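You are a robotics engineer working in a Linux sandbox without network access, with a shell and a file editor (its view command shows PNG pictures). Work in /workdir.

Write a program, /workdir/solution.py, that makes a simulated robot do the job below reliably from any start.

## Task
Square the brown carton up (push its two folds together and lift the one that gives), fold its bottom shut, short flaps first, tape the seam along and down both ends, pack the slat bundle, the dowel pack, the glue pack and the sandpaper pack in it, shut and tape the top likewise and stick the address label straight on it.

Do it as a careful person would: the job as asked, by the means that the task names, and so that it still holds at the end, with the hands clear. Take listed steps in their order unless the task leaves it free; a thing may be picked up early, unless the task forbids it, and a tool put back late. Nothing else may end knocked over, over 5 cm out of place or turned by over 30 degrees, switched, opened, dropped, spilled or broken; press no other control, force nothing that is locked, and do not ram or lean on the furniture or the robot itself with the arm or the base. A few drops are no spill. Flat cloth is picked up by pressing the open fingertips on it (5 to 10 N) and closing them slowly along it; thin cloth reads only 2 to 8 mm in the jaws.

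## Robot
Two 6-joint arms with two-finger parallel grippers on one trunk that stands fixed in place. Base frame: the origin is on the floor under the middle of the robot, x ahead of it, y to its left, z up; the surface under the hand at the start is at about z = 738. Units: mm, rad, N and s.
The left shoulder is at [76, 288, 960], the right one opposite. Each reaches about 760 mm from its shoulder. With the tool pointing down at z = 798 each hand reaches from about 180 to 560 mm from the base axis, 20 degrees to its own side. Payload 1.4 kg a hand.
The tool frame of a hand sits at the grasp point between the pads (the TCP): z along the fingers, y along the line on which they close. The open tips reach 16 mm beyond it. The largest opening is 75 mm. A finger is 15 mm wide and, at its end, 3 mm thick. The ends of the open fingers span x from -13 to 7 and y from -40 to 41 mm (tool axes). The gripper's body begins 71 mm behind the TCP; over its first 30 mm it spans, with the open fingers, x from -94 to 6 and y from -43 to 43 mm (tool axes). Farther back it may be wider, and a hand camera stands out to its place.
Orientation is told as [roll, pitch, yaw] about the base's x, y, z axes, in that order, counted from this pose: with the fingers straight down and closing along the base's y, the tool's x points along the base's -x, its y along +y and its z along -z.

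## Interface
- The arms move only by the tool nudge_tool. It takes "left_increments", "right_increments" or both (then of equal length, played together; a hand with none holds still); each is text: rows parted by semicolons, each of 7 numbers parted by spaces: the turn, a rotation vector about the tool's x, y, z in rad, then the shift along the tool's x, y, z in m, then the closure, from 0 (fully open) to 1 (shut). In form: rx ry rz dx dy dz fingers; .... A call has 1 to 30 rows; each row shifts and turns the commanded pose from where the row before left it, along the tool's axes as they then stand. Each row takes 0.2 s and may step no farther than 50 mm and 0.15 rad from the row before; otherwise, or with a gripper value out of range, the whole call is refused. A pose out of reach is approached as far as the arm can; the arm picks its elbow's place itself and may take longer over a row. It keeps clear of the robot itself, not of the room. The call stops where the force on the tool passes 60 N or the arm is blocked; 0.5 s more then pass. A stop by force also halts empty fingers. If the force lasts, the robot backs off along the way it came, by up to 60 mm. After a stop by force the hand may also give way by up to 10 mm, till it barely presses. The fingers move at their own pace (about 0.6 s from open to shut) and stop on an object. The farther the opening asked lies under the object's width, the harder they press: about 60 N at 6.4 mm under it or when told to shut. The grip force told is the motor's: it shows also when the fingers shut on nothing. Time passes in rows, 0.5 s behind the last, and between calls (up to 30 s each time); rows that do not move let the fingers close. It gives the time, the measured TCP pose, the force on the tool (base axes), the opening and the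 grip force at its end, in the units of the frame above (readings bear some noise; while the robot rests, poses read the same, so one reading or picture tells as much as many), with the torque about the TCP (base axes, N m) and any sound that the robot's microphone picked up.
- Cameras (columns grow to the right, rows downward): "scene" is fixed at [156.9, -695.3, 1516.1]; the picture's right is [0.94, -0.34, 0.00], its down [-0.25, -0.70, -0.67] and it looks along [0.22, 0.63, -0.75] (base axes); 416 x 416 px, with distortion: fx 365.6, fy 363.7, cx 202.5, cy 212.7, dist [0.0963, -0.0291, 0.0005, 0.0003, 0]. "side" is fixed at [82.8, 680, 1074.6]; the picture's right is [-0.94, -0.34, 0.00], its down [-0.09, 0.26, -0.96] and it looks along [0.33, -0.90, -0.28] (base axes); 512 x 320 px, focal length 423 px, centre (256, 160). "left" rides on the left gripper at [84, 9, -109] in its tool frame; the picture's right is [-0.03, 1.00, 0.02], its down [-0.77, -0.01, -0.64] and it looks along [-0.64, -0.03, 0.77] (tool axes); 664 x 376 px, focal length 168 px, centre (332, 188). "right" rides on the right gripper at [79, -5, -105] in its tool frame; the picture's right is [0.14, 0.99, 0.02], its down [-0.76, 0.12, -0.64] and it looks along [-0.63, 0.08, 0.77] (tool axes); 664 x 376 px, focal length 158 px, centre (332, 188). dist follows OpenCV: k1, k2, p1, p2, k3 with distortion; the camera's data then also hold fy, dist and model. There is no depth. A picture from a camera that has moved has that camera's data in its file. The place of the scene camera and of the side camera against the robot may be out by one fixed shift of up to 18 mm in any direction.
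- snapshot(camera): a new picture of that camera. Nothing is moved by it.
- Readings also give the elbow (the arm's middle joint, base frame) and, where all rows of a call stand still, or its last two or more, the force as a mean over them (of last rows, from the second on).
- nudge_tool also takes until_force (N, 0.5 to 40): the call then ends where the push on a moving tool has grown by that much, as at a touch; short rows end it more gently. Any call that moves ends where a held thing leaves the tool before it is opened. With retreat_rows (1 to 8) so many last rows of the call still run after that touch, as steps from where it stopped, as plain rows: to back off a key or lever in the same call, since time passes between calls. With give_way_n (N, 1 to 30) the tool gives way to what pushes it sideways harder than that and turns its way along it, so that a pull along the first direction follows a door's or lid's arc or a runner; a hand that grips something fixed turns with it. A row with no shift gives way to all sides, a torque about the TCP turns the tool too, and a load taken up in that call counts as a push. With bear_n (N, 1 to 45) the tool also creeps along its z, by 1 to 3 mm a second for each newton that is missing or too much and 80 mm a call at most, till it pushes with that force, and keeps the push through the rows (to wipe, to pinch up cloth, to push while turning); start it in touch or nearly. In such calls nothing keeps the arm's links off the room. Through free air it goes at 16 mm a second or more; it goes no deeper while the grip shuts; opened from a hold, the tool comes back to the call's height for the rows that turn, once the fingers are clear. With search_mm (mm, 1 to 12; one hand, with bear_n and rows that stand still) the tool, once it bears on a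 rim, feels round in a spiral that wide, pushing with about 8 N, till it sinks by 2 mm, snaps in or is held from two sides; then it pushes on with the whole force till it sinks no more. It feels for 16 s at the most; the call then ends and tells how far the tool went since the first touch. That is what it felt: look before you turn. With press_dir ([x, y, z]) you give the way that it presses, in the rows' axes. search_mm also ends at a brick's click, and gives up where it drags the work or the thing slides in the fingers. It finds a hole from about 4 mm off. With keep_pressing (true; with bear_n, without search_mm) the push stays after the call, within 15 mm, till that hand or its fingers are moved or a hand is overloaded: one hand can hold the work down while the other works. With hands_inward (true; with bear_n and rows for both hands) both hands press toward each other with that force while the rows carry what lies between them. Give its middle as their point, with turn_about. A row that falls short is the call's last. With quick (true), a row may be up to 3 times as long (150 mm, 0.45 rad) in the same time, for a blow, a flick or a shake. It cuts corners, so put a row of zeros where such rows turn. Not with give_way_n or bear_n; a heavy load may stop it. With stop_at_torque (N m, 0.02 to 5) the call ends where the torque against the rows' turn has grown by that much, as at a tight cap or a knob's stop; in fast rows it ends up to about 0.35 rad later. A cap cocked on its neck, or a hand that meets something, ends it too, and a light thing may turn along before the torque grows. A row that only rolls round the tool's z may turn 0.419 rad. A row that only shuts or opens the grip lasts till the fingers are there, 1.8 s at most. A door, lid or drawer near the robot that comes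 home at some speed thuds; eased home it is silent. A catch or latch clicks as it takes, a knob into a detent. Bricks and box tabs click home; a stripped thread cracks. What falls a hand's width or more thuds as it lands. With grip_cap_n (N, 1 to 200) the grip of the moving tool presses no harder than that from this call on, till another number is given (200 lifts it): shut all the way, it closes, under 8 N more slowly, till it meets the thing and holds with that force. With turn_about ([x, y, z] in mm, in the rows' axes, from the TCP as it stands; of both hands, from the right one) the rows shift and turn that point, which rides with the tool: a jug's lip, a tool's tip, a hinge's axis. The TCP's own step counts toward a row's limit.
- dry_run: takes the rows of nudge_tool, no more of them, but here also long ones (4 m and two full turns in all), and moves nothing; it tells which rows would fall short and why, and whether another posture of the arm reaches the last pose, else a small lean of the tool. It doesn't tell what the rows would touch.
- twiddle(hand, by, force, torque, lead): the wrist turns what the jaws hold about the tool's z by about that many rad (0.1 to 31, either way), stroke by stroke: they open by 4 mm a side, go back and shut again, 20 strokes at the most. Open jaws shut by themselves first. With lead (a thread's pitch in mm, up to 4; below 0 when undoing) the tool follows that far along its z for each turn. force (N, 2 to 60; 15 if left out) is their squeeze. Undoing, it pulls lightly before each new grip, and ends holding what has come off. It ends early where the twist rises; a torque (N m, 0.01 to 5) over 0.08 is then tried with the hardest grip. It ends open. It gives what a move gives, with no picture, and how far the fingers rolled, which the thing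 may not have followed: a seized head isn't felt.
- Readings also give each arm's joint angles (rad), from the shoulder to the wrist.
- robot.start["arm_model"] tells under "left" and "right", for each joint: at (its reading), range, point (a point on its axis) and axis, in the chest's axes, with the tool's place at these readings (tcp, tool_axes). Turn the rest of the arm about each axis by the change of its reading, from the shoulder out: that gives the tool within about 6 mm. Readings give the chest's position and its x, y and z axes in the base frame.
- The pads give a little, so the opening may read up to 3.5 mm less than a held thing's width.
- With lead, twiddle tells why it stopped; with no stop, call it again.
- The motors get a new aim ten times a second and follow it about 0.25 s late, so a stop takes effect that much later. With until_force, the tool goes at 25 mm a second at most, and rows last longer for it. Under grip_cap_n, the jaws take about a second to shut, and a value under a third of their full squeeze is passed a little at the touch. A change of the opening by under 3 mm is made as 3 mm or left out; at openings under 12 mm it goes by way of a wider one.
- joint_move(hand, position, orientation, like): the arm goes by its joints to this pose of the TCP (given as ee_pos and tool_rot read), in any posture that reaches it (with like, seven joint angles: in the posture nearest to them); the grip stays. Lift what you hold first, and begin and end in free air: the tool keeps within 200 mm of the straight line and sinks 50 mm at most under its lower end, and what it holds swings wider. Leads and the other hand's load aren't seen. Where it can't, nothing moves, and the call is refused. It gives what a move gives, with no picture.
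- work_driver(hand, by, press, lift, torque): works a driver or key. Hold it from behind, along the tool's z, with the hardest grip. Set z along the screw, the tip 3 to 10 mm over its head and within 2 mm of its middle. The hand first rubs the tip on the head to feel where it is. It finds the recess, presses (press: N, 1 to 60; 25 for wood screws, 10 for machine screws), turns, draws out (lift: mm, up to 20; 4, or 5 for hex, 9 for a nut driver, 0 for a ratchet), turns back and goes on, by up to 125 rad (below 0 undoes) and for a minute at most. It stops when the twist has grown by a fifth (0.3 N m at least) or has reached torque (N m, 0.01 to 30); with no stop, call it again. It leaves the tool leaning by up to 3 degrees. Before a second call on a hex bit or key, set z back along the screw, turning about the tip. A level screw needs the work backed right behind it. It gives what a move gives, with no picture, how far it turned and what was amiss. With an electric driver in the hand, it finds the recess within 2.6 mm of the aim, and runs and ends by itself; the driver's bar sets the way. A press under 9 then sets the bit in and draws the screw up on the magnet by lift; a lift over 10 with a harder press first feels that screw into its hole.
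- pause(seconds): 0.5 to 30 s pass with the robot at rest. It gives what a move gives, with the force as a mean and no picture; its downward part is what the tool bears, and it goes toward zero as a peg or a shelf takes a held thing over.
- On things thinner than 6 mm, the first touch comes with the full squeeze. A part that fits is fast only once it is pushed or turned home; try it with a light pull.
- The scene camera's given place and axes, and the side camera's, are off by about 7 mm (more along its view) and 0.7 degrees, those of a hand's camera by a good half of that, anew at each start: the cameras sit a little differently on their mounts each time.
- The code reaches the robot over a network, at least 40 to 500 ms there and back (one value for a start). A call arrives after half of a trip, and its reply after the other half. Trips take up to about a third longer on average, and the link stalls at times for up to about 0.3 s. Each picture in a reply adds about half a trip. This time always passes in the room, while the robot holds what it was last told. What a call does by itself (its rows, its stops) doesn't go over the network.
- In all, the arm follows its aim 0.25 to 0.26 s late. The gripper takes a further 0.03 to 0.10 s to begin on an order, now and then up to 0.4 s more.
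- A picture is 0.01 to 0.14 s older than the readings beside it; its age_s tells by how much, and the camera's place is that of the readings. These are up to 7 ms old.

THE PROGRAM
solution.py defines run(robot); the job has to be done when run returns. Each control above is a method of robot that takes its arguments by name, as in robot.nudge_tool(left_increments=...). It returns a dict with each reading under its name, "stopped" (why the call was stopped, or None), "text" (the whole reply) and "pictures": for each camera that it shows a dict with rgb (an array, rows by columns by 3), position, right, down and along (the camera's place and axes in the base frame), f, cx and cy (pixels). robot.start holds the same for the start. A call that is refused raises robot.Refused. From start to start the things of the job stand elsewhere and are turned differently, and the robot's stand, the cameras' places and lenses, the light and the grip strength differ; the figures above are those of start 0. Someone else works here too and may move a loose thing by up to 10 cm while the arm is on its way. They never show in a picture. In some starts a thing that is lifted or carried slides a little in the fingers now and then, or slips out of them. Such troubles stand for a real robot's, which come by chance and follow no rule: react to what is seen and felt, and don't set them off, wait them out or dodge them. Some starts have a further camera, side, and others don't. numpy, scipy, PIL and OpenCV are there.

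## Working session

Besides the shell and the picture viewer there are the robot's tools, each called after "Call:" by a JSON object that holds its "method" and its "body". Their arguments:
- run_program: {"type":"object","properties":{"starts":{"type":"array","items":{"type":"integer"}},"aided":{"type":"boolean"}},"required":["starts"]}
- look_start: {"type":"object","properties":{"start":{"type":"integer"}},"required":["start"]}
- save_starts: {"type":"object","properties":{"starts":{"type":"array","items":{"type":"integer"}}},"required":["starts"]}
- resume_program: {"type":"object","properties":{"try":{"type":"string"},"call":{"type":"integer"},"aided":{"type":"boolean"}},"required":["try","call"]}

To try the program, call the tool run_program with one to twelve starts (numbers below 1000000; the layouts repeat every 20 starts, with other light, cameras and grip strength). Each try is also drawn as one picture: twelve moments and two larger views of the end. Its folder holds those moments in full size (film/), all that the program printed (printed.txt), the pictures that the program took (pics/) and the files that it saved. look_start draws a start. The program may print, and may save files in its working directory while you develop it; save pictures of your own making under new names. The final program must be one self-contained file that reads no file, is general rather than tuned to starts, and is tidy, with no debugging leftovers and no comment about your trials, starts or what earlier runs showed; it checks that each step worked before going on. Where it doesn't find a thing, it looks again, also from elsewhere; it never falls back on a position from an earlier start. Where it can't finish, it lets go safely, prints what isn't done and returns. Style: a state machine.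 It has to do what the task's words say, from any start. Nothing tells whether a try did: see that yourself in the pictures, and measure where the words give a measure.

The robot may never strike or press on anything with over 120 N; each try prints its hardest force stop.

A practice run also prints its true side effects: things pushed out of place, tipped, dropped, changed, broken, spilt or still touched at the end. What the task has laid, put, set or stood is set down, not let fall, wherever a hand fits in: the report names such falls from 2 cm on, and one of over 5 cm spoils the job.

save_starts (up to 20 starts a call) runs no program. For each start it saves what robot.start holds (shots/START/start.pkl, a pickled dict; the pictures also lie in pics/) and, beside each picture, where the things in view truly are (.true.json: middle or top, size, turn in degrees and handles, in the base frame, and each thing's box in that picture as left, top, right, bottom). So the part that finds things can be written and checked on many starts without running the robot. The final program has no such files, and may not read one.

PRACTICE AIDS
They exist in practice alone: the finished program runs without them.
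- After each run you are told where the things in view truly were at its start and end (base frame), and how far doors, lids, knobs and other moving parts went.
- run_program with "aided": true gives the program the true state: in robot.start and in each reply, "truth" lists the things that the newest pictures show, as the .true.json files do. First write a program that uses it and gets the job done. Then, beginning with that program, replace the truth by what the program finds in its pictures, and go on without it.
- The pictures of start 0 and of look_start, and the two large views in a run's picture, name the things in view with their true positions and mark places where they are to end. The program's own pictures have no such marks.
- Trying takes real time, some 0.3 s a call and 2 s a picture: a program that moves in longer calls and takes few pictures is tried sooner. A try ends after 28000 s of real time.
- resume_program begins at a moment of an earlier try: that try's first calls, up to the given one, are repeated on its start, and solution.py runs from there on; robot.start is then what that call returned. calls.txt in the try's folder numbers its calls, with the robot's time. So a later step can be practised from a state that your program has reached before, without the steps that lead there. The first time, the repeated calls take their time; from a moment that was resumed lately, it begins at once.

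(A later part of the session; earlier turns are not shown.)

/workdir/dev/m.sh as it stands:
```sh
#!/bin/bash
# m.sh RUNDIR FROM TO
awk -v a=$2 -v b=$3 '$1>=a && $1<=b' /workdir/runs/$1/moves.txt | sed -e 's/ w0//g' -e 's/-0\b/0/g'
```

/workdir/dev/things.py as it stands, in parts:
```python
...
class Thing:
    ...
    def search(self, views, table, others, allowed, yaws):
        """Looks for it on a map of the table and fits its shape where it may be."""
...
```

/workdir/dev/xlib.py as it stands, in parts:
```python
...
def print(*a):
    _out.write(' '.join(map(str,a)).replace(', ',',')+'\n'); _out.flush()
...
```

```bash
cd /workdir/dev; sed -n 549,810p job.py
```

```text
    # ------------------------------------------------------------ taping
    def ready_gun(self):
        """Sets the carton where it can be taped, and turns the gun on the table till the hand can take it the way round that taping needs."""
        off_its_place = apart(self.carton.place(), self.places["work"])
        if off_its_place >= 45:
            return self.stand_up
        if off_its_place > 10 and choose(taping_options(self.carton), self.taping_scenes())[0] < ENOUGH:
            self.slide_carton(self.places["work"])
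            return self.fold_long
        gun = self.things["tape gun"]
        self.examine(gun)
        if side_of(gun.pose):
            self.right_gun()
        elif self.ease_of(TAPING_GRIP, gun.pose[None])[0] < 12 or apart(gun.resting(self.floor), SIDES[0]) > 3:
            spots = self.gun_spots(0, 10)
            self.shift_gun(spots[self.ease_of(TAPING_GRIP, spots) >= 24])
        else:
            return self.tape
        return self.ready_gun

    def ease_of(self, grip, poses):
        """How well the gun can be taken with a grip and lifted, at each of these poses."""
        return rate("right", Options(shifted(poses[:, None] @ grip, vec(0, 110)[:, None] * EZ), 40), [self.scene(self.things["tape gun"])] * 2)

    def gun_spots(self, side, degrees, margin=25):
        """Free places for the gun to rest on this side, turned in steps of so many degrees."""
        gun = self.things["tape gun"]
        x, y, yaw = np.transpose(list(itertools.product(range(200, 561, 40), range(-620, -199, 40), np.radians(range(-180, 180, degrees)))))
        spots = placed(x, y, self.floor + gun.half[2], yaw + yaw_of(gun.pose)) @ SIDES[side]
        return spots[self.is_free(gun, spots, self.work_zones(), margin)]

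    def spots_near_gun(self):
        """Places a short way off at which the gun has more room than now."""
        gun = self.things["tape gun"]
        steps = [turn(EZ, rad(heading)) @ (length * EX) for heading in range(0, 360, 20) for length in (60, 120)]
        spots = np.array([placed(*(gun.pose[:3, 3] + step)[:2], self.floor + gun.half[2], yaw_of(gun.pose) + rad(turned))
                          for step in steps for turned in (0, -25, 25)]) @ SIDES[side_of(gun.pose)]
        return spots[self.is_free(gun, spots, margin=15)]

    def room_round_gun(self, poses, plenty=10.0):
        """How far the gun is from the other things at each of these poses."""
        balls = np.array([np.c_[apply(pose, GUN_BALLS[:, :3]), GUN_BALLS[:, 3]] for pose in poses.reshape(-1, 4, 4)])
        return gap_to_boxes(balls, self.scene(self.things["tape gun"])[1:], plenty).reshape(poses.shape[:-2])

    def grips_on_gun(self, grips, liking):
        """The best of these grips by which the gun can be taken where it is, and how much each is liked."""
        gun = self.things["tape gun"]
        options = Options(np.stack([above("right", gun.pose @ grips, 55), gun.pose @ grips], 1), self.jaws_for(gun) - 8, liking=liking)
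        scores = rate("right", options, [self.scene(gun) + gun_core(gun)] * 2)
        best = np.argsort(-scores)[:np.clip((scores >= ENOUGH).sum(), 1, 40)]
        return grips[best], liking[best]

    def shift_gun(self, goals):
        """Moves the gun close over the table to the nearest of these goals that it can get to, or else toward them."""
        gun = self.things["tape gun"]
        if not len(goals):
            raise Trouble("there is no room to turn the tape gun")
        side = side_of(gun.pose)
        grips, liking = self.grips_on_gun(*gun_grips(side, (0, -15, 15, -28, 28), GRIPS_ON_HANDLE + GRIPS_TO_DRAG))
        scenes = [self.scene(gun) + gun_core(gun)] * 2 + [self.scene(gun)] * 2
        nearest = min(goals, key=lambda goal: apart(gun.pose, goal))
        for goals, wanted in ((goals, gun.pose), (self.gun_spots(side, 30), nearest), (self.spots_near_gun(), nearest)):
            if not len(goals):
                continue
            ways = np.array([[blend(gun.pose, goal, s) for s in np.linspace(0, 1, 13)] for goal in goals])
            gaps = self.room_round_gun(ways)
            clear = (gaps > np.minimum(gaps[:, :1] - 3, 8)).all(1)
            cost = np.array([apart(wanted, goal) / 25 for goal in goals]) * (1 if wanted is gun.pose else 8)
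            options = self.carry_options(gun, grips, liking - cost[:, None] + np.outer(~clear, 2 * liking - 15), goals, 55)["right"]
            if rate("right", options, scenes).max() >= ENOUGH:
                break
        else:
            self.rake_gun()
            return
        goal, grip = divmod(self.plan({"right": options}, scenes, "move the tape gun")["right"], len(grips))
        rise = 15 if clear[goal] else 100
        self.pick(gun, "right", grips[grip], rise)
        way = shifted(ways[goal] @ self.held["right"][1], rise * EZ)
        q, margin = joints_for("right", way)
        balls = arm_balls("right", q, 30, self.arms.carried["right"])
        if margin.min() > 0.03 and np.minimum(gap_to_self("right", balls), gap_to_boxes(balls, self.scene())).min() > 0:
            self.arms.move({"right": way}, step=15)
        else:
            self.go({"right": above("right", goals[goal] @ self.held["right"][1], 55)})
        self.put_down("right", goals[goal], min(rise, 55))

    def rake_gun(self):
        """Pushes the gun by its roll, with the fingertips, to where there is more room round it and the hand gets at it."""
        gun, tries = self.things["tape gun"], []
        start = placed(*apply(gun.pose, (35, 9, 0))[:2], self.floor + 30)
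        for heading, askew, length in itertools.product(range(0, 360, 20), (0, -25, 25), (50, 90)):
            step, out = turn(EZ, rad(heading)) @ (length * EX), turn(EZ, rad(heading + askew)) @ -EX
            way, contacts = shifted(gun.pose, np.linspace(0 * step, step, 5)), {"right": (54 * out, out)}
            gaps, far = self.room_round_gun(way, 60.0), np.hypot(*(way[-1, :2, 3] - (380, -380)))
            if gaps.min() > min(gaps[0] - 6, 8) and out @ gun.pose[:3, 0] > -0.5 and self.on_table(way[-1, :3, 3], 70):
                score = choose(self.shove_options(start, shifted(start, step), contacts, 0.45)[0], [self.scene(gun)] * 7)[0]
                tries.append((score >= ENOUGH, gaps[-1] - far / 4 - abs(askew) / 3, step, contacts))
        if not tries:
            raise Trouble("there is no room to move the tape gun")
        step, contacts = max(tries, key=lambda t: t[:2])[2:]

        def check():
            self.check_on(gun, "right")
            return start

        self.shove(start, shifted(start, step), contacts, 0.45, 0.0, lambda T: self.scene(gun), check)
        gun.pose = shifted(gun.pose, step)

    def right_gun(self):
        """Gives the fallen gun a quarter turn toward its plate: it is set down so far tilted that it sinks the rest of the way."""
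        arms, gun = self.arms, self.things["tape gun"]
        side = side_of(gun.pose)
        after, share = (3, 0.85) if side == 2 else (0, 0.6)
        (grips, liking), scenes = gun_grips(side, [0]), [self.scene(gun) + gun_core(gun)] * 2 + [self.scene(gun)] * 3
        for margin in (35, 12):
            spots = self.gun_spots(after, 20, margin)
            goals = spots @ inverse(SIDES[after]) @ frame(23 * EZ, blend(SIDES[side], SIDES[after], share)[:3, :3])
            first, last = np.tile(gun.pose @ grips, (len(goals), 1, 1)), (goals[:, None] @ grips).reshape(-1, 4, 4)
            options = Options(np.stack([above("right", first, 90), first, shifted(last, 70 * EZ), last, drawn_back(last)], 1), self.jaws_for(gun),
                              liking=np.add.outer([-apart(gun.pose, goal) / 60 for goal in goals], liking).ravel())
            if len(goals) and rate("right", options, scenes).max() >= ENOUGH:
                break
        else:
            spots = self.gun_spots(side, 20)
            self.shift_gun(spots[self.ease_of(grips[liking.argmax()], spots) >= 24])
            return
        goal, grip = divmod(self.plan({"right": options}, scenes, "turn the tape gun over")["right"], len(grips))
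        self.pick(gun, "right", grips[grip], 90)
        last = goals[goal] @ self.held["right"][1]
        self.go({"right": shifted(last, 70 * EZ)})
        arms.move({"right": shifted(last, 10 * EZ)}, step=15)
        PEEK(self, "scene", "right")
        self.put_down("right", goals[goal], 10)
        arms.move({"right": drawn_back(last, 70)}, step=10)
        PEEK(self, "scene", "right")
        gun.pose = spots[goal]

    def taping_scenes(self):
        return [self.around(self.things["tape gun"]) + self.carton.folded(range(4), SQUARE).boxes()] * 5

    def tape(self):
        """Runs a strip up the right end and along the seam to past its middle, while the left hand holds the flaps down."""
        arms, gun = self.arms, self.things["tape gun"]
        way = self.plan(taping_options(self.carton), self.taping_scenes(), "tape the seam")["left"]
        holding = lambda: taping_options(self.carton)["left"].poses[way, 0]
        self.pick(gun, "right", TAPING_GRIP, 110)
        grip = self.held["right"][1]
        arms.grip("left", WIDEST)
        self.go({"right": gun_poses(self.carton, [(180, -20, 45)], grip)[0], "left": shifted(holding(), 80 * EZ)})
        self.glance()
        hold, spring = holding(), 0 if self.carton.is_shut() else 6
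        arms.move({"left": [shifted(hold, 65 * EZ)] + [leaning("left", hold, -force * EZ, TIP) for force in (spring, 14)]}, step=12)
        if abs(arms.tip("left")[2] - top_of(self.carton)[2, 3]) > 20:
            raise Trouble("the fingers don't hold the flaps down")
        self.carton = self.carton.folded(range(4), SQUARE)
        self.glance()
        top, roller, trim = top_of(self.carton), (inverse(grip) @ ROLLER)[:3, 3], np.zeros(3)
        for row in UP_THE_WALL + ALONG_THE_TOP:
            pose, push = shifted(gun_poses(self.carton, [row], grip)[0], top[:3, :3] @ trim), top[:3, :3] @ (row[3], 0, row[4])
            arms.move({"right": leaning("right", pose, push, roller), "left": leaning("left", hold, push * (-0.8, -0.8, 0) - 14 * EZ, TIP)}, step=10)
            miss = apply(inverse(top) @ arms.pose("right"), roller) - (row[0], 0, row[1])
            trim = np.clip((miss[0] if row[3] and row[1] < -20 else trim[0], trim[1] - 0.6 * miss[1], miss[2] if row[4] else trim[2]),
                           (-9, -20, -9), (6, 20, 6))
            LOG("     roll", row[:2], apply(inverse(top) @ arms.pose("right"), roller), trim, apply(inverse(top), arms.tip("left")))
            if row[4] and miss[2] < -18:
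                arms.move({"right": [shifted(arms.pose("right"), top[:3, :3] @ (12, 0, up)) for up in (0, 70)]}, step=10)
                break
        arms.move({"left": [hold, shifted(hold, 70 * EZ)]})
        self.go({"right": shifted(gun.pose @ grip, 110 * EZ)})
        self.put_down("right", gun.pose)
        return self.check_tape

    def check_tape(self):
        """Looks for tape from the middle of the seam to down the right end; it is redder than the card beside it."""
        self.inspect()
        if not self.carton.is_shut():
            return self.fold_long
        top, eyes = top_of(self.carton), []
        way, aside = np.meshgrid((10, 30, 50, 70, 90, 110, 138, 158), (-10, -5, 0, 5, 10, -50, -42, 42, 50))
        seen = taped = np.zeros(way.shape[1], bool)
        while len(eyes) < 3 and not taped.all():
            self.take_view("right", apply(top, (100, 0, -15)), (230, 340), unlike=eyes, facing=top[:3, 0])
            view = self.arms.look("right")
            pixels = view.project(apply(top, np.stack([np.minimum(way, 124), aside, np.minimum(124 - way, 0)], -1)))
            redness, shown = view.colours(pixels) @ (1, 0, -1), view.shows(pixels).all(0)
            seen, taped = seen | shown, taped | shown & (np.median(redness[:5], 0) - np.median(redness[5:], 0) > 0.18)
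            eyes.append(view.pose[:3, 3])
            LOG("   tape", 100 * (np.median(redness[:5], 0) - np.median(redness[5:], 0)), "unseen", (~shown).sum(), apply(inverse(top), eyes[-1]), "BARE" * int((seen & ~taped).any()))
        bare = seen & ~taped
        self.visits["strip", self.strips] += 1
        if bare.any() and self.visits["strip", self.strips] < 4:
            return self.ready_gun
        if bare.any():
            print("Not done: a strip of tape has a gap.")
        self.strips += 1
        return {2: self.tip_over, 4: self.return_gun}.get(self.strips, self.turn_round)

    def turn_round(self):
        """Turns the shut carton, stroke by stroke, till its other end is on the right."""
        goal = self.places["work"] @ about(2, math.pi)
        if apart(self.carton.place(), goal) < 35:
            self.carton = self.last_seen = self.carton.moved(self.carton.place() @ about(2, math.pi))
            return self.ready_gun
        left = wrap(yaw_of(goal) - self.carton.yaw)
        self.slide_carton(goal @ about(2, left / math.ceil(abs(left) / rad(100) + 1e-6) - left))
        return self.turn_round

    def return_gun(self):
        gun = self.things["tape gun"]
        self.examine(gun)
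        if apart(gun.pose, gun.home) < 35:
            return self.take_label
        if side_of(gun.pose):
            self.right_gun()
        else:
            self.shift_gun(shifted(gun.home @ about(2, np.radians((0, -6, 6))), vec((0, 0, 0), (-12, 0, 0))[:, None]).reshape(-1, 4, 4))
        return self.return_gun

    # ------------------------------------------------------------ turning over and packing
    def tip_over(self):
        """Lifts the carton by its ends, off its middle, between the pads of the lower fingers, so that it swings onto its side."""
        arms, place, facing = self.arms, self.carton.place(), self.places["facing"]
        if self.carton.other_flaps:
            return self.stand_up
        if apart(place, facing) > 35 + 30 * int(self.setbacks["tip_over"]):
            self.slide_carton(facing)
            return self.tip_over
        point = lambda h, out, ahead, up: apply(place, (-SIDE[h] * (124 + out), ahead, up))
        lying = lambda: Carton(0, 0, self.floor, 0, SQUARE, other_flaps=SQUARE).moved(place @ placed(0, -12, 0))
        inward, options = {h: SIDE[h] * place[:3, 0] for h in HANDS}, {}
        for h in HANDS:
            (askew, across, _), upright = (inward[h] @ TURNS).T, TURNS[:, 2, 1]
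            fitting = (np.abs(askew) < 0.4) & (np.abs(upright) > 0.68) & (np.sign(upright) * across > 0.62) & (TURNS[:, 2, 2] < 0)
            turns = TURNS[fitting]
            options[h] = Options(tips_at([point(h, *step) for step in TIPPING], turns, lower_pad(turns)), WIDEST, touching=3,
                                 liking=-30 * np.abs(np.abs(askew[fitting]) - 0.12))
        scenes = [self.scene()] * 2 + [self.around()] * 3 + [self.around() + lying().boxes()] * 2
        turns = {h: options[h].poses[way, 0, :3, :3] for h, way in self.plan(options, scenes, "turn the carton over").items()}
        LOG("   pads", *[100 * inward[h] @ turns[h] for h in HANDS])
        poses = lambda steps, force=0.0: {h: [self.touching(h, turns[h], point(h, *step), force * inward[h], lower_pad(turns[h])) for step in steps]
                                          for h in HANDS}
        span = lambda: -sum(apply(arms.pose(h), lower_pad(turns[h])) @ inward[h] for h in HANDS)
        for hand in HANDS:
            arms.grip(hand, WIDEST)
        self.go({h: path[0] for h, path in poses(TIPPING[:1]).items()})
        self.glance()
        place = self.carton.place()
        arms.move(poses(TIPPING[:2]), step=10)
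        arms.move(poses(TIPPING[1:2], 7.5), step=8)
        length, self.carton = span(), lying()
        arms.move(poses(TIPPING[2:3], 7.5), step=4)
        PEEK(self, "scene")
        arms.move(poses(TIPPING[2:3], 5), step=4, rows=3)
        PEEK(self, "scene"); LOG("   span", length, span())
        if span() < length - 10:
            raise Trouble("the carton has slipped out")
        arms.move(poses(TIPPING[3:6], 7.5), step=5)
        arms.move(poses(TIPPING[5:]), step=8)
        self.inspect()
        return self.tip_over
```

```bash
cd /workdir/dev; cat bench.py
```

```text
# ---------------------------------------------------------------- what is known of the bench, and skills for working at it
HOME = vec(-0.3, 0.0, 1.5, 1.2, 1.7, -0.2)
ASIDE = vec(-0.9, 0.0, 1.6, 1.2, 2.2, -0.2)
SURVEY = [HOME, (0.1, 0.5, 1.9, 1.3, 0.9, 1.1), (-0.5, 0.2, 2.2, 0.3, 1.1, 1.9), (0.1, 0.2, 2.3, -0.2, 1.3, 1.9),
          (0.5, 0.5, 1.4, 1.4, 2.1, 1.1), (-0.7, -0.1, 1.7, 1.3, 1.8, -0.4), (0.3, 0.6, 1.7, 1.1, 2.5, -1.6),
          (0.0, 0.2, 2.3, 1.0, 2.4, -1.8), (0.7, 0.1, 2.2, 1.4, 1.6, -1.8)]
HEADINGS = {"tape gun": range(-90, 91, 10), "flat carton": range(-132, -47, 6), "label": range(-40, 41, 10),
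            "leaflet": range(-21, 22, 3)}
GUN_BALLS = vec((-140, -17, 0, 18), (-110, -17, 0, 18), (-80, -17, 0, 18), (140, -49, 14, 15), (140, -49, -14, 15),
                (128, -20, 16, 10), (128, -20, -16, 10), (100, -25, -12, 17),
                *[(35 + 30 * math.cos(a), 9 + 30 * math.sin(a), 0, 29) for a in np.radians(range(0, 360, 60))])
GUN_WEIGHT, GUN_CENTRE = 4.5, vec(15, -5, 0)
GRAIN_DEPTH = 1.0                       # mm by which the table's grain seems to lie under its top
NEAR = 18.0                             # mm by which a thing may be off its expected place without a new plan


def balls_in_hand(thing, grip):
    """Balls that cover a held thing, in tool axes."""
    if thing.name == "tape gun":
        balls = GUN_BALLS
    else:
        (length, width), radius = thing.half[:2] - thing.half[2], thing.half[2]
        balls = vec(*[(x, y, 0, radius) for x in np.linspace(-length, length, 5) for y in (-width, width)])
    return np.column_stack([apply(inverse(grip), balls[:, :3]), balls[:, 3]])


def pack_grips(pack):
    """Tool poses in a pack's axes that take it by its width, and how much each is liked."""
    grips, liking = [], []
    alongs = (0, -20, 20, -38, 38) if pack.half[0] > 80 else (0,)
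    for along, pitch, roll, flip in itertools.product(alongs, (0, -15, 15, 30, 42, -30), (0, -12, 12), (0, 1)):
        R = placed(along, 0, 0, math.pi * flip) @ about(0, rad(roll)) @ about(1, -rad(pitch)) @ frame((0, 0, 0), DOWN)
        lowest = apply(R, [(x, y, 16) for x in (-13, 7) for y in (-35, 35)])[:, 2].min()
        grips.append(shifted(R, -2 * R[:3, 0] * EX + EZ * (max(5 - pack.half[2], pack.half[2] - 24) - abs(roll) / 4 - lowest)))
        liking.append(-abs(pitch) / 8 - abs(roll) - abs(along) / 8)
    return np.array(grips), np.array(liking)


def pinches(half_width, depth):
    """Tool poses that pinch a sheet near its edge (x is the sheet's normal, z points over the edge)."""
    grips = []
    for slant, along, flip in itertools.product(np.radians(range(-90, 91, 15)), np.linspace(-half_width, half_width, 7), (1, -1)):
        fingers = vec(0, -math.sin(slant), -math.cos(slant))
        grip = frame((0, along, depth), aim(fingers, flip * np.cross(EX, fingers)))
        body = np.column_stack([apply(grip, HAND_BALLS[:, :3]), HAND_BALLS[:, 3]])
        if gap_to_box(body, frame((0, 0, depth - 100)), vec(0, half_width + 15, 114)).min() > 3:
            grips.append(grip)
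    return np.array(grips)


def above(hand, T, rise):
    """Tool poses over these. High up, the arm gets there only with the fingers leaning outward."""
    foot = placed(*np.moveaxis(T[..., :3, 3], -1, 0), np.arctan2(T[..., 1, 3] - 300 * SIDE[hand], T[..., 0, 3] - 60))
    along_jaws = rise * EZ - min(rise, 115) * T[..., 2:3, 1] * T[..., :3, 1]
    return shifted(foot @ about(1, -rad(max(rise - 115, 0) / 6)) @ inverse(foot) @ T, along_jaws)


def drawn_back(T, distance=55):
    return T @ placed(0, 0, -distance)


class Bench:
    def __init__(self, robot):
        self.arms = Arms(robot)
        self.table, self.floor = None, 740.0
        self.things, self.packed, self.lost = {}, [], []
        self.carton = self.last_seen = None
        self.clarity = 0.55             # how well the carton has fitted its pictures of late
        self.doubts = []                # where a thing and the hand were when a quick look missed it
        self.mishaps = []               # the hands' aims when the step in work went wrong
        self.held = {}                  # hand: the thing and the tool's pose in its axes

    # ------------------------------------------------------------ room to move
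    def around(self, *without):
        """Boxes for the table, the walls behind and beside it, and the things on it but the carton."""
        skipped = [*without, *self.packed, *(thing for thing, _ in self.held.values())]
        boxes = [(self.table, TABLE_HALF * (3, 3, 1)), (self.table @ frame(TABLE_HALF * (2, 0, 0)), TABLE_HALF * (1, 3, 20)),
                 (self.table @ frame(TABLE_HALF * (0, -2.05, 0)), TABLE_HALF * (3, 1, 20))]
        return boxes + [box for thing in self.things.values() if thing not in skipped for box in thing.boxes()]

    def scene(self, *without):
        return self.around(*without) + self.carton.boxes()

    def on_table(self, points, margin=0.0):
        return covered(points, [(self.table, TABLE_HALF)], -margin)

    def plan(self, options, scenes, purpose):
        """The way for each hand that works. A hand that doesn't is taken out of the other's way."""
        options = {h: o._replace(liking=o.liking - 25 * self.has_failed(h, o.poses)) for h, o in options.items()}
        score, ways = choose(options, scenes)
        if score < ENOUGH:
            raise Trouble(f"there is no room to {purpose}")
        for hand, way in ways.items():
            if OTHER[hand] not in ways:
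                q = np.vstack([self.arms.joints(hand), joints_for(hand, options[hand].poses[way])[0]])
                self.make_way(OTHER[hand], arm_balls(hand, np.linspace(q[:-1], q[1:], 3).reshape(-1, 6), 40).reshape(1, -1, 4),
                              scenes[len(scenes) // 2] + scenes[-1])
        return ways

    def has_failed(self, hand, ways):
        """How often each way has gone wrong in this step."""
        return sum(((np.linalg.norm(ways[..., :3, 3] - aims[hand][:3, 3], axis=-1) < 60)
                    & (np.linalg.norm(ways[..., :3, :3] - aims[hand][:3, :3], axis=(-1, -2)) < 0.6)).any(-1) for aims in self.mishaps)

    def handiest(self, options, scenes):
        return max(options, key=lambda h: rate(h, options[h], scenes).max())

    def make_way(self, hand, balls, boxes):
        own = self.arms.balls(hand)
        if (gap_between(own, balls)[0] < 70 or gap_to_boxes(own, boxes)[0] < 30) and not len(self.arms.carried[hand]):
            self.take_view(hand, self.carton.pose()[:3, 3], avoid=balls, boxes=boxes)

    def go(self, goals):
        """Takes the hands to free poses, one after the other."""
        arms = self.arms
        room = {h: arm_balls(h, joints_for(h, T)[0], arms.width(h), arms.carried[h]) for h, T in goals.items()}
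        gap = lambda h: gap_between(room[h], arms.balls(OTHER[h]))[0]
        order = sorted(goals, key=gap, reverse=True)
        if gap(order[0]) < 15 or not arms.route(order[0], goals[order[0]], self.scene()):
            arms.travel(OTHER[order[0]], tool_pose(OTHER[order[0]], ASIDE), self.scene())
        for hand in order:
            arms.travel(hand, goals[hand], self.scene())

    def back_off(self, hand):
        """Draws a hand away from whatever it is close to."""
        T = self.arms.pose(hand)
        ways = np.array([unit(d) for d in itertools.product((-1, 0, 1), (-1, 0, 1), (0, 1, 3)) if any(d)] + [-T[:3, 2]])
        poses = shifted(T, ways[:, None] * vec(20, 40, 60)[:, None])
        q, margin = joints_for(hand, poses)
        balls = arm_balls(hand, q.reshape(-1, 6), self.arms.width(hand), self.arms.carried[hand])
        gaps = np.min([gap_to_self(hand, balls), gap_between(balls, self.arms.balls(OTHER[hand])),
                       gap_to_boxes(balls, self.scene())], 0).reshape(-1, 3)
        merit = np.minimum(gaps, 30).sum(1) - 15 * ways @ T[:3, 2] + 2000 * np.minimum(margin.min(1) - 0.04, 0)
        self.arms.move({hand: [T, poses[merit.argmax(), -1]]}, step=15)

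    # ------------------------------------------------------------ looking
    def take_stock(self, views):
        """Learns the arms' errors, the table and where everything lies from one or more rounds of views of the whole table."""
        latest = views[-2 * len(SURVEY):]
        least = 0.33 * len(latest) / len(views)
        errors, height, _ = calibrate(views, self.arms.errors, self.floor, [match_marks], (20, 20, 8, 8, 3, 3, 1.5, 1.5, 1, 1))
        errors, height, _ = calibrate(views, errors, height, [match_grain], (6, 3, 2, 1, 1, 1))
        flat = self.find_all(latest, find_table(views, height), ["tape gun", "flat carton"], 0.1)["flat carton"]
        for tolerances in ((4, 2, 1, 1), (1, 0.5, 0.5, 0.5)):
            errors, height, share = calibrate(views, errors, height, [match_marks, match_grain], tolerances, flat.boxes())
        if share < 0.4:
            raise Trouble("the views of the table don't agree")
        height += GRAIN_DEPTH
        self.table, self.floor = find_table(views, height), height
        self.things = self.find_all(latest, self.table, KINDS, max(least, 0.1))
        self.arms.errors = errors
        self.arms.aimed = {h: self.arms.pose(h) for h in HANDS}
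        self.carton = self.last_seen = Carton(0, 0, height, 0, SQUARE, rad(88)).moved(self.things.pop("flat carton").pose)

    @staticmethod
    def find_all(views, table, names, least):
        """Finds the things one by one; of the packs, which are much alike, always the clearest first."""
        found, (ahead, aside, _) = {}, apply(inverse(table), MAP).transpose(2, 0, 1)
        while len(found) < len(names):
            waiting = [Thing(name) for name in names if name not in found]
            sightings = [(thing, thing.search(views, table, [box for other in found.values() for box in other.boxes()],
                                              {"leaflet": ahead > 0, "label": aside < 150}.get(thing.name, True),
                                              yaw_of(table) + np.radians(HEADINGS.get(thing.name, range(0, 180, 12)))))
                         for thing in (waiting if waiting[0].name in PACKS else waiting[:1])]
            thing, sighting = max(sightings, key=lambda s: s[1][2])
            thing.pose, thing.half, thing.clarity = sighting
            if thing.clarity < least:
                raise Trouble(f"the {thing.name} isn't found")
            found[thing.name] = thing
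        return found

    def take_view(self, hand, target, distances=(290, 400), avoid=None, boxes=(), unlike=(), facing=EZ):
        """Takes a hand to where its camera sees the target's face, from another side than the cameras at unlike."""
        poses = viewpoints(target, distances)
        scores, q = rate(hand, Options(poses[:, None], self.arms.width(hand), touching=0), [self.around()]), joints_for(hand, poses)[0]
        poses, q = poses[scores >= 20], q[scores >= 20]
        if not len(q):
            raise Trouble(f"the {hand} camera can't get a view")
        balls, sights = arm_balls(hand, q, self.arms.width(hand)), (poses @ CAMERA)[:, :3, 3] - target
        others = [self.arms.balls(OTHER[hand])] + ([] if avoid is None else [avoid])
        gap = np.min([gap_between(balls, b) - 35 for b in others] + [gap_to_boxes(balls, [*self.scene(), *boxes])], 0)
        merit = np.minimum(gap, 40) - 2 * np.abs(q - self.arms.joints(hand)).max(1) + np.minimum(SIDE[hand] * poses[:, 1, 3] - 100, 0) / 12
        screens = TRUNK + ([] if covered(target, [self.footprint(self.carton)]) else self.carton.boxes())
        for offset in vec((0, 0, 0), (70, 0, 0), (-70, 0, 0), (0, 70, 0), (0, -70, 0)):
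            merit -= 8 * (first_hit(target + offset, sights - offset, *map(np.array, zip(*screens))) < 1)
        sights /= np.linalg.norm(sights, axis=1, keepdims=True)
        merit += 80 * np.minimum(sights @ facing, 0.5)
        for eye in unlike:
            merit -= 20 * np.maximum(sights @ unit(eye - target), 0.3)
        self.arms.travel(hand, poses[merit.argmax()] if gap[merit.argmax()] > 5 else tool_pose(hand, ASIDE), self.scene())

    def views_of(self, target, hands, distances=(290, 400), views=()):
        """These views and one more from each of the hands, each from another side."""
        views = list(views)
        for hand in hands:
            if not len(self.arms.carried[hand]):
                self.take_view(hand, target, distances, unlike=[view.pose[:3, 3] for view in views])
                views.append(self.arms.look(hand))
        return views

    def see_carton(self, views, reach=10, tries=0, least=0.45):
        guesses = [self.carton]
        if reach > 100:
            guesses += [self.carton._replace(pitch=pitch, yaw=self.carton.yaw + rad(turned), shear=0.0)
                        for pitch, turned in ((0.0, 0), (0.0, 90), (SQUARE, 0), (SQUARE, 180))]
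        fits = [guess.fit(views, reach, tries) for guess in guesses]
        if tries and apart(self.last_seen.pose(), self.carton.pose()) > NEAR:
            fits.append(self.last_seen.fit(views, reach, tries // 2))
        carton, fit = max(fits, key=lambda found: found[1] + 0.04 * (found is fits[0]))
        NOTE.append("q%.2f" % fit)
        if fit < least * self.clarity:
            return False
        self.carton = self.last_seen = carton
        self.clarity = np.clip(0.7 * self.clarity + 0.3 * fit, 0.4, 0.7)
        return True

    def inspect(self):
        """Looks the carton over from two sides, and from more, and farther afield, if that leaves doubt."""
        views = []
        for distances, *search in (((290, 400), 30, 8, 0.65), ((330, 460), 80, 30, 0.6), ((380, 520), 130, 25, 0.5)):
            views = self.views_of(self.carton.pose()[:3, 3], HANDS, distances, views)
            if self.see_carton(views, *search):
                return
        raise Trouble("the carton isn't found")

    def is_new_doubt(self, pose):
        """Notes that a quick look has missed a thing at this pose. If it did so before and the thing was there, the view is to blame."""
        case = np.r_[pose[:3, 3], min((self.arms.tip(h) for h in HANDS), key=lambda tip: np.linalg.norm(tip - pose[:3, 3]))]
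        self.doubts.append(case)
        return all(np.abs(case - other).max() > 10 for other in self.doubts[:-1])

    def glance(self):
        """Looks at the carton from where the hands are, just before they touch it."""
        before = self.carton
        if not self.see_carton([self.arms.look(h) for h in HANDS]) or apart(before.pose(), self.carton.pose()) > NEAR:
            if self.is_new_doubt(before.pose()):
                raise Moved("the carton has moved")
            self.carton = before

    def see_thing(self, thing, views, reach):
        """Takes the thing to be where it seems to be, within so many mm of its last place, and tells whether that is sure."""
        others = [box for other in self.things.values() if other is not thing for box in other.boxes()] + [self.footprint(self.carton)]
        yaws = yaw_of(thing.pose) + np.radians({"tape gun": range(-180, 180, 10), "label": range(-50, 51, 10)}.get(thing.name, range(-84, 85, 12)))
        found = [thing.fit(views, self.floor, *thing.pose[:2, 3], yaw_of(thing.pose), thing.resting(self.floor))]
        if found[0][2] < 0.7 * thing.clarity:
            found.append(thing.search(views, self.table, others, np.linalg.norm(MAP[..., :2] - thing.pose[:2, 3], axis=-1) < reach, yaws))
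        if thing in self.lost and thing.name in PACKS:
            toppled = copy.copy(thing)
            toppled.half = thing.half[[0, 2, 1]]
            found += [toppled.fit(views, self.floor, *pose[:2, 3], yaw_of(pose)) for pose, _, fit in found if fit > 0]
        pose, half, fit = max(found, key=lambda f: f[2])
        if thing.name == "tape gun" and thing.home is not None and len(views) > 1 and 0 < fit < 0.75 * thing.clarity:
            propped = thing.fit_propped(views, pose)
            if propped[1] > max(fit + 0.12, 0.6 * thing.clarity):
                pose, fit = propped
        NOTE.append("fit %.2f/%.2f" % (fit, thing.clarity))
        if fit > 0.33 * thing.clarity:
            thing.pose, thing.half = pose, half
        return fit > (0.4 if side_of(thing.pose) == 2 else 0.55) * thing.clarity

    def examine(self, thing):
        """Finds a thing again from close by, or else from farther off."""
        hand, views = "left" if thing.pose[1, 3] > 0 else "right", []
        for distances, reach in (((200, 330), 160), ((280, 430), 280), ((350, 520), 700), ((230, 380), 160)):
            views = self.views_of(thing.pose[:3, 3], [hand] * 2, distances, views[-2:])
            if self.see_thing(thing, views[-2:], reach):
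                return
        raise Trouble(f"the {thing.name} isn't found")

    def check_on(self, thing, hand):
        """Looks at a thing from over it, just before the hand touches it."""
        before = thing.pose
        if not self.see_thing(thing, [self.arms.look(hand)], 130) or apart(before, thing.pose) > NEAR:
            thing.pose = before
            if self.is_new_doubt(before):
                self.examine(thing)
                raise Moved(f"the {thing.name} has moved")

    @staticmethod
    def footprint(carton, margin=0.0):
        lying = carton.pitch > 1
        return carton.place(), vec(124 + 87 * abs(math.sin(carton.shear)), 136 if lying else 89, 0) + margin

    # ------------------------------------------------------------ pushing with the fingertips
    @staticmethod
    def touching(hand, R, point, force=(0, 0, 0), tip=TIP):
        return leaning(hand, frame(point - R @ tip, R), force, tip)

    @staticmethod
    def shove_options(start, goal, contacts, steepness):
        """For fingertips that push a thing along; a contact is a point of its side and the way out from there."""
        stages = [(start, 22, 50), (start, 18, 0), *[(blend(start, goal, s), 8, 0) for s in (0.25, 0.5, 0.75, 1)], (goal, 22, 50)]
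        options = {}
        for h, (point, out) in contacts.items():
            turns = TURNS[(TURNS[:, 2, 2] < -steepness) & ((TURNS[:, :, 2] @ stages[3][0][:3, :3] @ out < 0.45) | (len(contacts) == 1))]
            options[h] = Options(tips_at([apply(T, point + gap * out + up * EZ) for T, gap, up in stages], turns), liking=-10 * turns[:, 2, 2])
        return options, [stage[0] for stage in stages]

    def feel_table(self, poses):
        """Lowers the fingertips to the table; poses gives each hand's pose at a height. Tells the heights at which they touch."""
        heights = {h: -9.0 for h in HANDS}
        for _ in range(2):
            self.arms.move({h: poses(h, heights[h] - 2) for h in HANDS}, step=10, rows=2)
            heights = {h: self.arms.tip(h)[2] - self.floor for h in HANDS}
        if max(heights.values()) > 12:
            raise Trouble("the fingers have come down on something")
        return heights

    def shove(self, start, goal, contacts, steepness, clamp, scene_at, check):
        """Pushes a thing along with fingertips. With a clamping force they go right down to the table."""
        options, stages = self.shove_options(start, goal, contacts, steepness)
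        ways = self.plan(options, [scene_at(T) for T in stages], "push it along")

        def pose(hand, T, gap, up=0.0, force=0.0):
            point, out = contacts[hand]
            tip = apply(T, point + gap * out + (up + table[hand]) * EZ)
            return self.touching(hand, options[hand].poses[ways[hand], 0, :3, :3], tip, -force * T[:3, :3] @ out)

        table = {h: 0.0 for h in HANDS}
        for hand in contacts:
            self.arms.grip(hand, 0)
        self.go({h: pose(h, start, 22, 50) for h in contacts})
        start = check()
        self.arms.move({h: pose(h, start, 18, 25) for h in contacts}, step=10)
        if clamp:
            table = self.feel_table(lambda h, up: pose(h, start, 18, up))
        way = [blend(start, goal, s) for s in np.linspace(0, 1 + 8 / apart(start, goal), 12)]
        for steps in ([(start, 18), (start, 3), *[(T, 3, 0, clamp) for T in way]], [(goal, 3), (goal, 18), (goal, 22, 50)]):
            self.arms.move({h: [pose(h, *step) for step in steps] for h in contacts}, step=10)

    def slide_carton(self, goal):
        """Slides the lying carton between two fingertips at its folds, or turns or pushes the shut one by its walls."""
        carton, start = self.carton, self.carton.place()
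        if carton.pitch:
            fold = 204 if carton.shear > 1 else 124
            choices = [{h: (vec(-SIDE[h] * fold, ahead, 0.5), -SIDE[h] * EX) for h in HANDS} for ahead in (0, 35, -35, 70, -70, 100, 115)]
        else:
            shift, turned, height = (inverse(start) @ goal)[:3, 3], wrap(yaw_of(goal) - carton.yaw), top_of(carton)[2, 3] - self.floor - 25
            walls = [(vec(-80 * np.sign(turned), 89, 0), EY), (vec(124, 55 * np.sign(turned), 0), EX)]
            choices = []
            if np.abs(shift).max() > 150 * abs(turned):
                back = -np.sign(shift) * np.eye(3)[np.abs(shift).argmax()]
                walls, goal, height = [(back * (124, 89, 0), back)], start @ frame(np.abs(back) * shift), min(height, 110)
                choices = [{h: ((back + 0.82 * s * SIDE[h] * np.cross(back, EZ)) * (124, 89, 0) + height * EZ, back) for h in HANDS} for s in (1, -1)]
            choices[:0] = [{h: (s * SIDE[h] * point + height * EZ, s * SIDE[h] * out) for h in HANDS} for s in (1, -1) for point, out in walls]
        scene_at = lambda T: self.around() + carton.moved(T).boxes()

        def rating(*way):
            options, stages = self.shove_options(start, *way)
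            return min(choose(options, [scene_at(T) for T in stages])[0], 20)

        def check():
            self.glance()
            return self.carton.place()

        tries = []
        places = goal, blend(start, goal, 0.6), shifted(start, (goal - start)[:3, 3] * 0.4), blend(start, goal, 0.3)
        for steepness, place in itertools.product((0.7, 0.2), places):
            tries += [(rating(place, contacts, steepness), place, contacts, steepness) for contacts in choices]
            score, place, contacts, steepness = max(tries, key=lambda t: t[0])
            if score >= 12:
                break
        self.shove(start, place, contacts, steepness, 4.0 if carton.pitch else 0.0, scene_at, check)
        self.carton = self.carton.moved(place)
        self.inspect()

    # ------------------------------------------------------------ picking up and putting down
    def carry_options(self, thing, grips, liking, goals, rise):
        """For each hand, every grip with every goal: over the thing, at it, over the goal and at that."""
        last = (goals[:, None] @ grips).reshape(-1, 4, 4)
        first, liking = np.tile(thing.pose @ grips, (len(goals), 1, 1)), np.broadcast_to(liking, (len(goals), len(grips))).ravel()
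        return {h: Options(np.stack([above(h, first, 55), first, above(h, last, rise), last], 1), self.jaws_for(thing) - 8, liking=liking)
                for h in HANDS}

    @staticmethod
    def width_of(thing):
        return 2 * (GUN_HANDLE[1] if thing.name == "tape gun" else thing.half)[1]

    def jaws_for(self, thing):
        return WIDEST if side_of(thing.pose) % 2 else min(self.width_of(thing) + 26, WIDEST)

    def holds(self, hand):
        thing = self.held[hand][0]
        return -10 < self.arms.width(hand) - self.width_of(thing) < (42 if side_of(thing.pose) % 2 else 10)

    def pick(self, thing, hand, grip, rise):
        arms, firmly = self.arms, thing.name == "tape gun"
        arms.grip(hand, self.jaws_for(thing))
        self.go({hand: above(hand, thing.pose @ grip, 55)})
        self.check_on(thing, hand)
        thing.home = thing.pose if thing.home is None else thing.home
        arms.move({hand: [above(hand, thing.pose @ grip, up) for up in (45, 0)]}, step=12)
        if not firmly:
            arms.settle(hand)
        arms.grip(hand, 0, 200 if firmly else 22)
        grip = inverse(thing.pose) @ blend(thing.pose @ grip, arms.pose(hand), 0.5)
        self.held[hand], arms.carried[hand] = (thing, grip), balls_in_hand(thing, grip)
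        if firmly:
            arms.weight[hand] = GUN_WEIGHT, apply(inverse(grip), GUN_CENTRE)
        if self.holds(hand):
            arms.move({hand: above(hand, thing.pose @ grip, rise)}, step=12)
        if not self.holds(hand):
            raise Trouble(f"the {thing.name} isn't in the hand")

    def put_down(self, hand, goal, rise=55):
        """Lowers the held thing, which hangs over its goal, and lets go of it."""
        arms, (thing, grip) = self.arms, self.held[hand]
        if self.holds(hand):
            arms.move({hand: [above(hand, goal @ grip, up) for up in (min(rise, 115), 10, -3)]}, step=15, rows=3)
        if not self.holds(hand):
            raise Trouble(f"the {thing.name} has slipped out")
        if thing.name in PACKS:
            arms.settle(hand)
        else:
            arms.weight[hand] = 0.0, TIP
            arms.move({hand: shifted(goal @ grip, -3 * EZ)}, rows=3)
        arms.grip(hand, min(arms.width(hand) + (14 if thing.name in PACKS else 30), WIDEST))
        self.forget_load(hand)
        thing.pose = goal
        if thing.name in PACKS:
            self.part_with(thing, hand, goal @ grip)
        arms.move({hand: [above(hand, goal @ grip, up) for up in (np.clip(rise, 55, 115), max(rise, 55))]}, step=20)

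    def part_with(self, pack, hand, T):
        """Lifts the open hand a little from a pose. A pack that clings to a finger is set down again and twisted off."""
        arms, before = self.arms, self.arms.look(hand)
        top = apply(pack.pose, np.stack(np.meshgrid(np.linspace(-0.9, 0.9, 30), np.linspace(-0.8, 0.8, 15), 1), -1)[:, :, 0] * pack.half)
        pixels = before.project(top)
        for twist in (8, -8, 14, -14):
            arms.move({hand: above(hand, T, 22)}, step=8)
            after = arms.look(hand)
            came, stayed = (np.std(after.colours(p) - before.colours(pixels), axis=(0, 1)).sum() for p in (pixels, after.project(top)))
            LOG("     part %.2f %.2f" % (came, stayed), "CLINGS" * int(came < 0.85 * stayed))
            if came >= 0.85 * stayed:
                return
            arms.move({hand: [shifted(T, -8 * EZ), shifted(T @ frame(TIP) @ about(1, rad(twist)) @ frame(-TIP), -12 * EZ), T]}, step=4)
        self.lost.append(pack)
        raise Trouble(f"the {pack.name} clings to a finger")

    def forget_load(self, hand):
        del self.held[hand]
        self.arms.carried[hand], self.arms.weight[hand] = NO_BALLS, (0.0, TIP)

    def is_free(self, thing, poses, zones=(), margin=22.0):
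        """Whether the thing would lie on the table at these poses, off all other things and out of the zones."""
        boxes = thing.boxes(np.eye(4))
        spread = np.stack(np.meshgrid(np.linspace(-1, 1, 5), (-1, 1), 0), -1).reshape(-1, 3)
        rim = np.vstack([apply(part, spread * half) for part, half in boxes])
        points = rim @ poses[..., :3, :3].swapaxes(-1, -2) + poses[..., None, :3, 3]
        others = [box for other in self.things.values() if other is not thing for box in other.boxes()] + [self.footprint(self.carton)]
        borne = self.on_table(points[..., len(spread) * (len(boxes) > 1):, :], margin)
        return borne.all(-1) & ~(covered(points, others + TRUNK[:1], margin) | covered(points, zones)).any(-1)
```

```bash
cd /workdir/dev; ./m.sh ../runs/099_start218 1190 1215; grep -m1 "floor .*work" ../runs/099_start218/out.txt; ./m.sh ../runs/099_start234 378 408; ls ../runs/099_start234/pics | tail -30 | tr '\n' ' '
```

```text
1191 l [250 150 130] e[2 -1 0] F[1 0 1]
1192 r [459 -76 132] e[-2 1 2] F[-1 0 0]
1195 l [256 145 109] e[2 0 4] F[0 0 0] | r [459 -79 109] e[1 0 4] F[0 0 0]
1196 l [303 155 84] e[-81 29 4] F[-10 3 4] | r [379 -152 79] e[0 -1 -1] F[1 -1 -1]
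1197 l [367 148 126] e[-1 2 -4] F[0 2 -1] | r [390 -166 126] e[-2 -1 -4] F[-1 0 -1]
1198 l [291 106 185] e[3 1 -2] F[0 0 1]
1201 r [422 -219 171] e[1 0 2] F[0 0 0]
1203 l [332 170 132] e[-1 -3 2] F[-1 0 0]
1204 r [478 -103 132] e[-3 -1 2] F[0 0 -1]
1207 l [334 170 109] e[0 -3 4] F[1 1 0] | r [479 -95 108] e[1 -1 3] F[0 0 1]
1208 l [342 165 81] e[-36 40 1] F[-6 8 8] | r [378 -152 78] e[1 0 -2] F[1 1 0]
1209 l [360 152 125] e[-8 7 -5] F[0 0 0] | r [391 -166 127] e[-1 0 -3] F[0 0 0]
1210 l [288 107 183] e[1 3 -4] F[0 -1 0]
1213 r [421 -218 170] e[1 0 1] F[0 0 0]
1215 l [332 172 130] e[0 -2 0] F[0 0 1]
   floor 736.5 C(341 -162 y-69 p90 s88|0 0 0 0) flat(380 0 y-95) work(380 -10 y-65) facing(380 -10 y-88)
378 r [-20 -589 86] e[22 -9 7] F[0 1 1]
379 r [-40 -579 79] e[2 1 -1] F[0 0 1]
381 r [-41 -580 80] e[0 -1 0] F[0 0 -1] w48
382 r [-29 -507 56] e[-2 -3 -1] F[1 0 0] w48
384 r [-15 -490 17] e[-3 -2 4] F[-2 -1 8] w47
385 r [-12 -489 18] e[0 -1 5] F[-2 -1 8] w34
387 r [-11 -489 19] e[0 0 0] F[-2 1 3] w34
388 r [-9 -487 21] e[3 1 2] F[-2 0 6] w59
389 l [328 101 327] e[0 -1 -5] F[0 0 0] | r [-9 -487 21] e[3 1 2] F[-1 0 5] w59
390 r [-39 -490 69] e[2 0 -2] F[0 1 0] w59
391 l [364 99 293] e[-2 -1 2] F[1 1 1]
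393 r [281 -230 232] e[7 -18 -8] F[0 -1 0] w59
394 r [275 -213 237] e[1 -1 -3] F[0 1 -1] w59
396 r [130 -607 129] e[3 0 1] F[0 -1 0] w59
398 r [-80 -506 96] e[1 1 -1] F[0 -1 0] w59
400 r [-79 -508 97] e[0 1 -1] F[-2 0 1] w59
402 r [131 -610 128] e[0 -1 -1] F[0 0 0] w59
404 r [131 -610 128] e[1 -1 0] F[0 1 0] w48
405 r [-31 -472 63] e[1 -1 -2] F[0 -3 -1] w48
407 r [-31 -473 18] e[0 0 0] F[0 0 -1] w48
530_right.json 530_right.png 532_right.json 532_right.png 535_scene.json 535_scene.png 541_left.json 541_left.png 543_right.json 543_right.png 545_right.json 545_right.png 547_right.json 547_right.png 549_right.json 549_right.png 551_right.json 551_right.png 554_right.json 554_right.png 557_scene.json 557_scene.png 563_left.json 563_left.png 565_right.json 565_right.png 567_right.json 567_right.png 569_right.json 569_right.png 
```

```bash
cd /workdir/dev; cat fv.py lv.py tv.py dbg.py g7.py | cut -c1-260
```

```text
"""fv.py RUN:CALL ...: fit on the look; crops with fit (red) and truth (green)"""
from lk import *
ims=[]; L={}
for a in sys.argv[1:]:
    r,c=a.split(':'); L.setdefault(r,looks(r)); l=[l for l in L[r] if l['call']==int(c)][0]; t=Carton(*(l['truth'] or l['prior'])); vs=views(l)
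    f,q=Carton(*l['prior']).fit(vs,*((30,8) if l['who']=='inspect' else (10,0)))
    print(a,np.round(np.degrees(l['prior'][5:10])),np.round(np.degrees(f[5:10])),'q%.2f'%q,'ev',np.round(CARTON_SHAPE.evidence([f,CARTON_SHAPE.settle(t,t.leeway(10),vs)],vs,3.0),1).tolist())
    for v in vs[-2:]: ims.append(crop(v,t.pose()[:3,3],230,[(f.boxes(),(255,0,0))],n=300,text=a[9:]+v.hand[0]))
sheet(ims,4)
"""lv.py RUN:CALL ...  crops of the looks at these calls"""
from lk import *
ims=[]; L={}
for a in sys.argv[1:]:
    r,c=a.split(':'); L.setdefault(r,looks(r)); l=[l for l in L[r] if l['call']==int(c)][0]; t=Carton(*(l['truth'] or l['prior']))
    for v in views(l)[-2:]: im=raw(v,400); cv2.putText(im,a[9:]+v.hand[0],(3,14),0,.45,(255,255,0),1); ims.append(im)
sheet(ims,3 if len(ims)%3==0 else 2)
"""tv.py RUN:CALL ... raw views of thing looks with truth"""
from lk import *
ims=[]; L={}
for a in sys.argv[1:]:
    r,c=a.split(':'); L.setdefault(r,looks(r)); l=[l for l in L[r] if l['call']==int(c) and l['who']=='thing'][0]; t=l['truth']; print(a,t and {k:t[k] for k in t if k in('centre','yaw','size')})
    for v in views(l)[-2:]: im=raw(v,400); cv2.putText(im,a[9:]+v.hand[0],(3,14),0,.45,(255,255,0),1); ims.append(im)
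sheet(ims,3)
"""load a saved state: job=load(dir,call=None) with a Fake robot"""
import os; os.environ['OMP_NUM_THREADS']=os.environ['OPENBLAS_NUM_THREADS']='1'
import sys; sys.path.insert(0,'/workdir'); sys.path.insert(0,'/workdir/dev'); os.makedirs('/tmp/dbg',exist_ok=True); os.chdir('/tmp/dbg')
import solution as S, fake
from solution import *
S.FAKE=True; S.LOG=print
def load(d,call=None):
    lay=int(re.findall(r'\d+',str(d))[-1])%20
    d='/tmp/fake/%d'%d if isinstance(d,int) else '/workdir/runs/'+d
    st=pickle.load(open(d+'/states.pkl','rb')); d=pickle.loads(st[call or max(st)]); robot=fake.Fake(lay); r=Proxy(robot)
    r.start=d['arms']['reading']; job=Dev(r); a=job.arms; a.__dict__.update(d.pop('arms')); job.__dict__.update(d)
    job.things={n:Thing(n) for n in d['things']}
    for n,t in job.things.items(): t.__dict__.update(d['things'][n])
    job.packed=[job.things[n] for n in d['packed']]; job.carton=job.last_seen=Carton(*d['carton']); robot.T=dict(a.command); robot.start.update(a.reading); robot.job=job
    a.look=lambda h:type('V',(),dict(pose=a.pose(h)@CAMERA,hand=h))
    return job
from dbg import *
job=load('095_start214',540); gun=job.things['tape gun']; S.LOG=print; S.leaning=lambda h,T,*a,**k:T
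lf=job.things['leaflet']
for d in (0,37):
    p=lf.pose; lf.pose=p@placed(d,0,0)
    g,l=gun_grips(0,(0,-15,15,-28,28),GRIPS_ON_HANDLE+GRIPS_TO_DRAG)
    o=Options(np.stack([above("right", gun.pose @ g, 55), gun.pose @ g], 1), job.jaws_for(gun) - 8, liking=l)
    print(d,job.room_round_gun(gun.pose[None],60),(rate("right", o, [job.scene(gun) + gun_core(gun)] * 2)>=8).sum(),len(job.gun_spots(0,10)),len(job.gun_spots(0,30)),len(job.spots_near_gun())); lf.pose=p
for i in range(3): print(job.advance(job.ready_gun).__name__,xyy(gun.pose))
```

```bash
cd /workdir/dev; ./m.sh ../runs/099_start218 1144 1190 | grep "|" ; python3 - <<'E'
import glob,re
for d in sorted(glob.glob('/workdir/runs/09[5-9]_start*')):
    try: L=open(d+'/out.txt').read().split('\n')
    except: continue
    M={int(l.split()[0]):l for l in open(d+'/moves.txt') if l.strip()}
    out=[];packed=False;st=None
    for l in L:
        if l.startswith('=='): st=l.split()[1]; c=int(l.split()[3]); packed|=st=='pack'
        if st=='turn_round' and packed and 'inspect' in l:
            m=re.search(r'C\((\S+) (\S+) y(\S+)',l); n=int(l.split()[0])
            f=max([max(sum(int(x)**2 for x in F.split()[:2])**.5 for F in re.findall(r'F\[([^]]*)\]',M[k])) for k in range(c,n) if k in M and 'F[' in M[k]])
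            out.append('%s,%s,%s F%.0f'%(*m.groups(),f))
    if out: print(d[-12:],' | '.join(out[:5]))
E
```

```text
1151 l [369 137 106] e[0 1 1] F[-1 0 0] | r [387 -169 108] e[1 -1 3] F[0 0 0]
1152 l [506 45 83] e[-12 60 3] F[-2 0 0] | r [293 -130 88] e[51 -127 8] F[5 -14 11]
1153 l [518 -15 83] e[0 1 3] F[-3 0 -1] | r [242 -134 81] e[0 -130 1] F[0 -22 17]
1154 l [520 5 103] e[-15 4 -27] F[-2 0 0] | r [211 -46 116] e[-13 -25 -14] F[-1 -2 -1]
1169 l [247 151 108] e[0 0 3] F[-1 0 0] | r [369 -86 108] e[0 0 3] F[0 0 0]
1170 l [353 147 85] e[-115 72 5] F[-10 8 6] | r [345 -114 86] e[47 -15 6] F[5 -3 0]
1171 l [350 148 89] e[-117 72 9] F[-17 12 7] | r [345 -115 86] e[47 -16 6] F[5 -8 4]
1172 l [460 103 126] e[-2 3 -4] F[1 -1 0] | r [298 -120 127] e[0 0 -3] F[-1 -1 0]
1183 l [446 125 107] e[2 0 2] F[0 0 0] | r [343 -122 107] e[1 1 2] F[0 0 1]
1184 l [510 -32 80] e[16 19 0] F[3 4 2] | r [277 -91 92] e[13 -121 12] F[3 -18 13]
1185 l [516 -33 123] e[1 2 -7] F[1 0 0] | r [245 7 124] e[-1 -9 -6] F[0 0 0]
095_start201 360,-24,29 F2 | 396,-13,114 F4
095_start209 363,40,-123 F5 | 384,-15,179 F4 | 390,-3,121 F6
099_start218 380,-10,-155 F22 | 309,35,-117 F22 | 393,-1,194 F21 | 355,36,154 F18 | 407,36,139 F10
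099_start221 383,-7,-160 F4 | 377,-1,111 F2
099_start224 369,-10,24 F4 | 390,-7,108 F8
099_start228 383,-13,-162 F3 | 377,-0,110 F2
099_start229 374,-9,26 F1 | 380,-14,118 F2
099_start230 374,-8,27 F2 | 377,-12,116 F3
099_start232 372,-9,30 F2 | 381,-7,117 F3
099_start233 372,25,-159 F3 | 368,44,110 F2
099_start235 374,-16,9 F25 | 368,-15,42 F25 | 397,-14,109 F3
099_start237 377,-7,25 F2 | 387,-9,113 F2
099_start239 362,-8,26 F4 | 373,-9,116 F2
```

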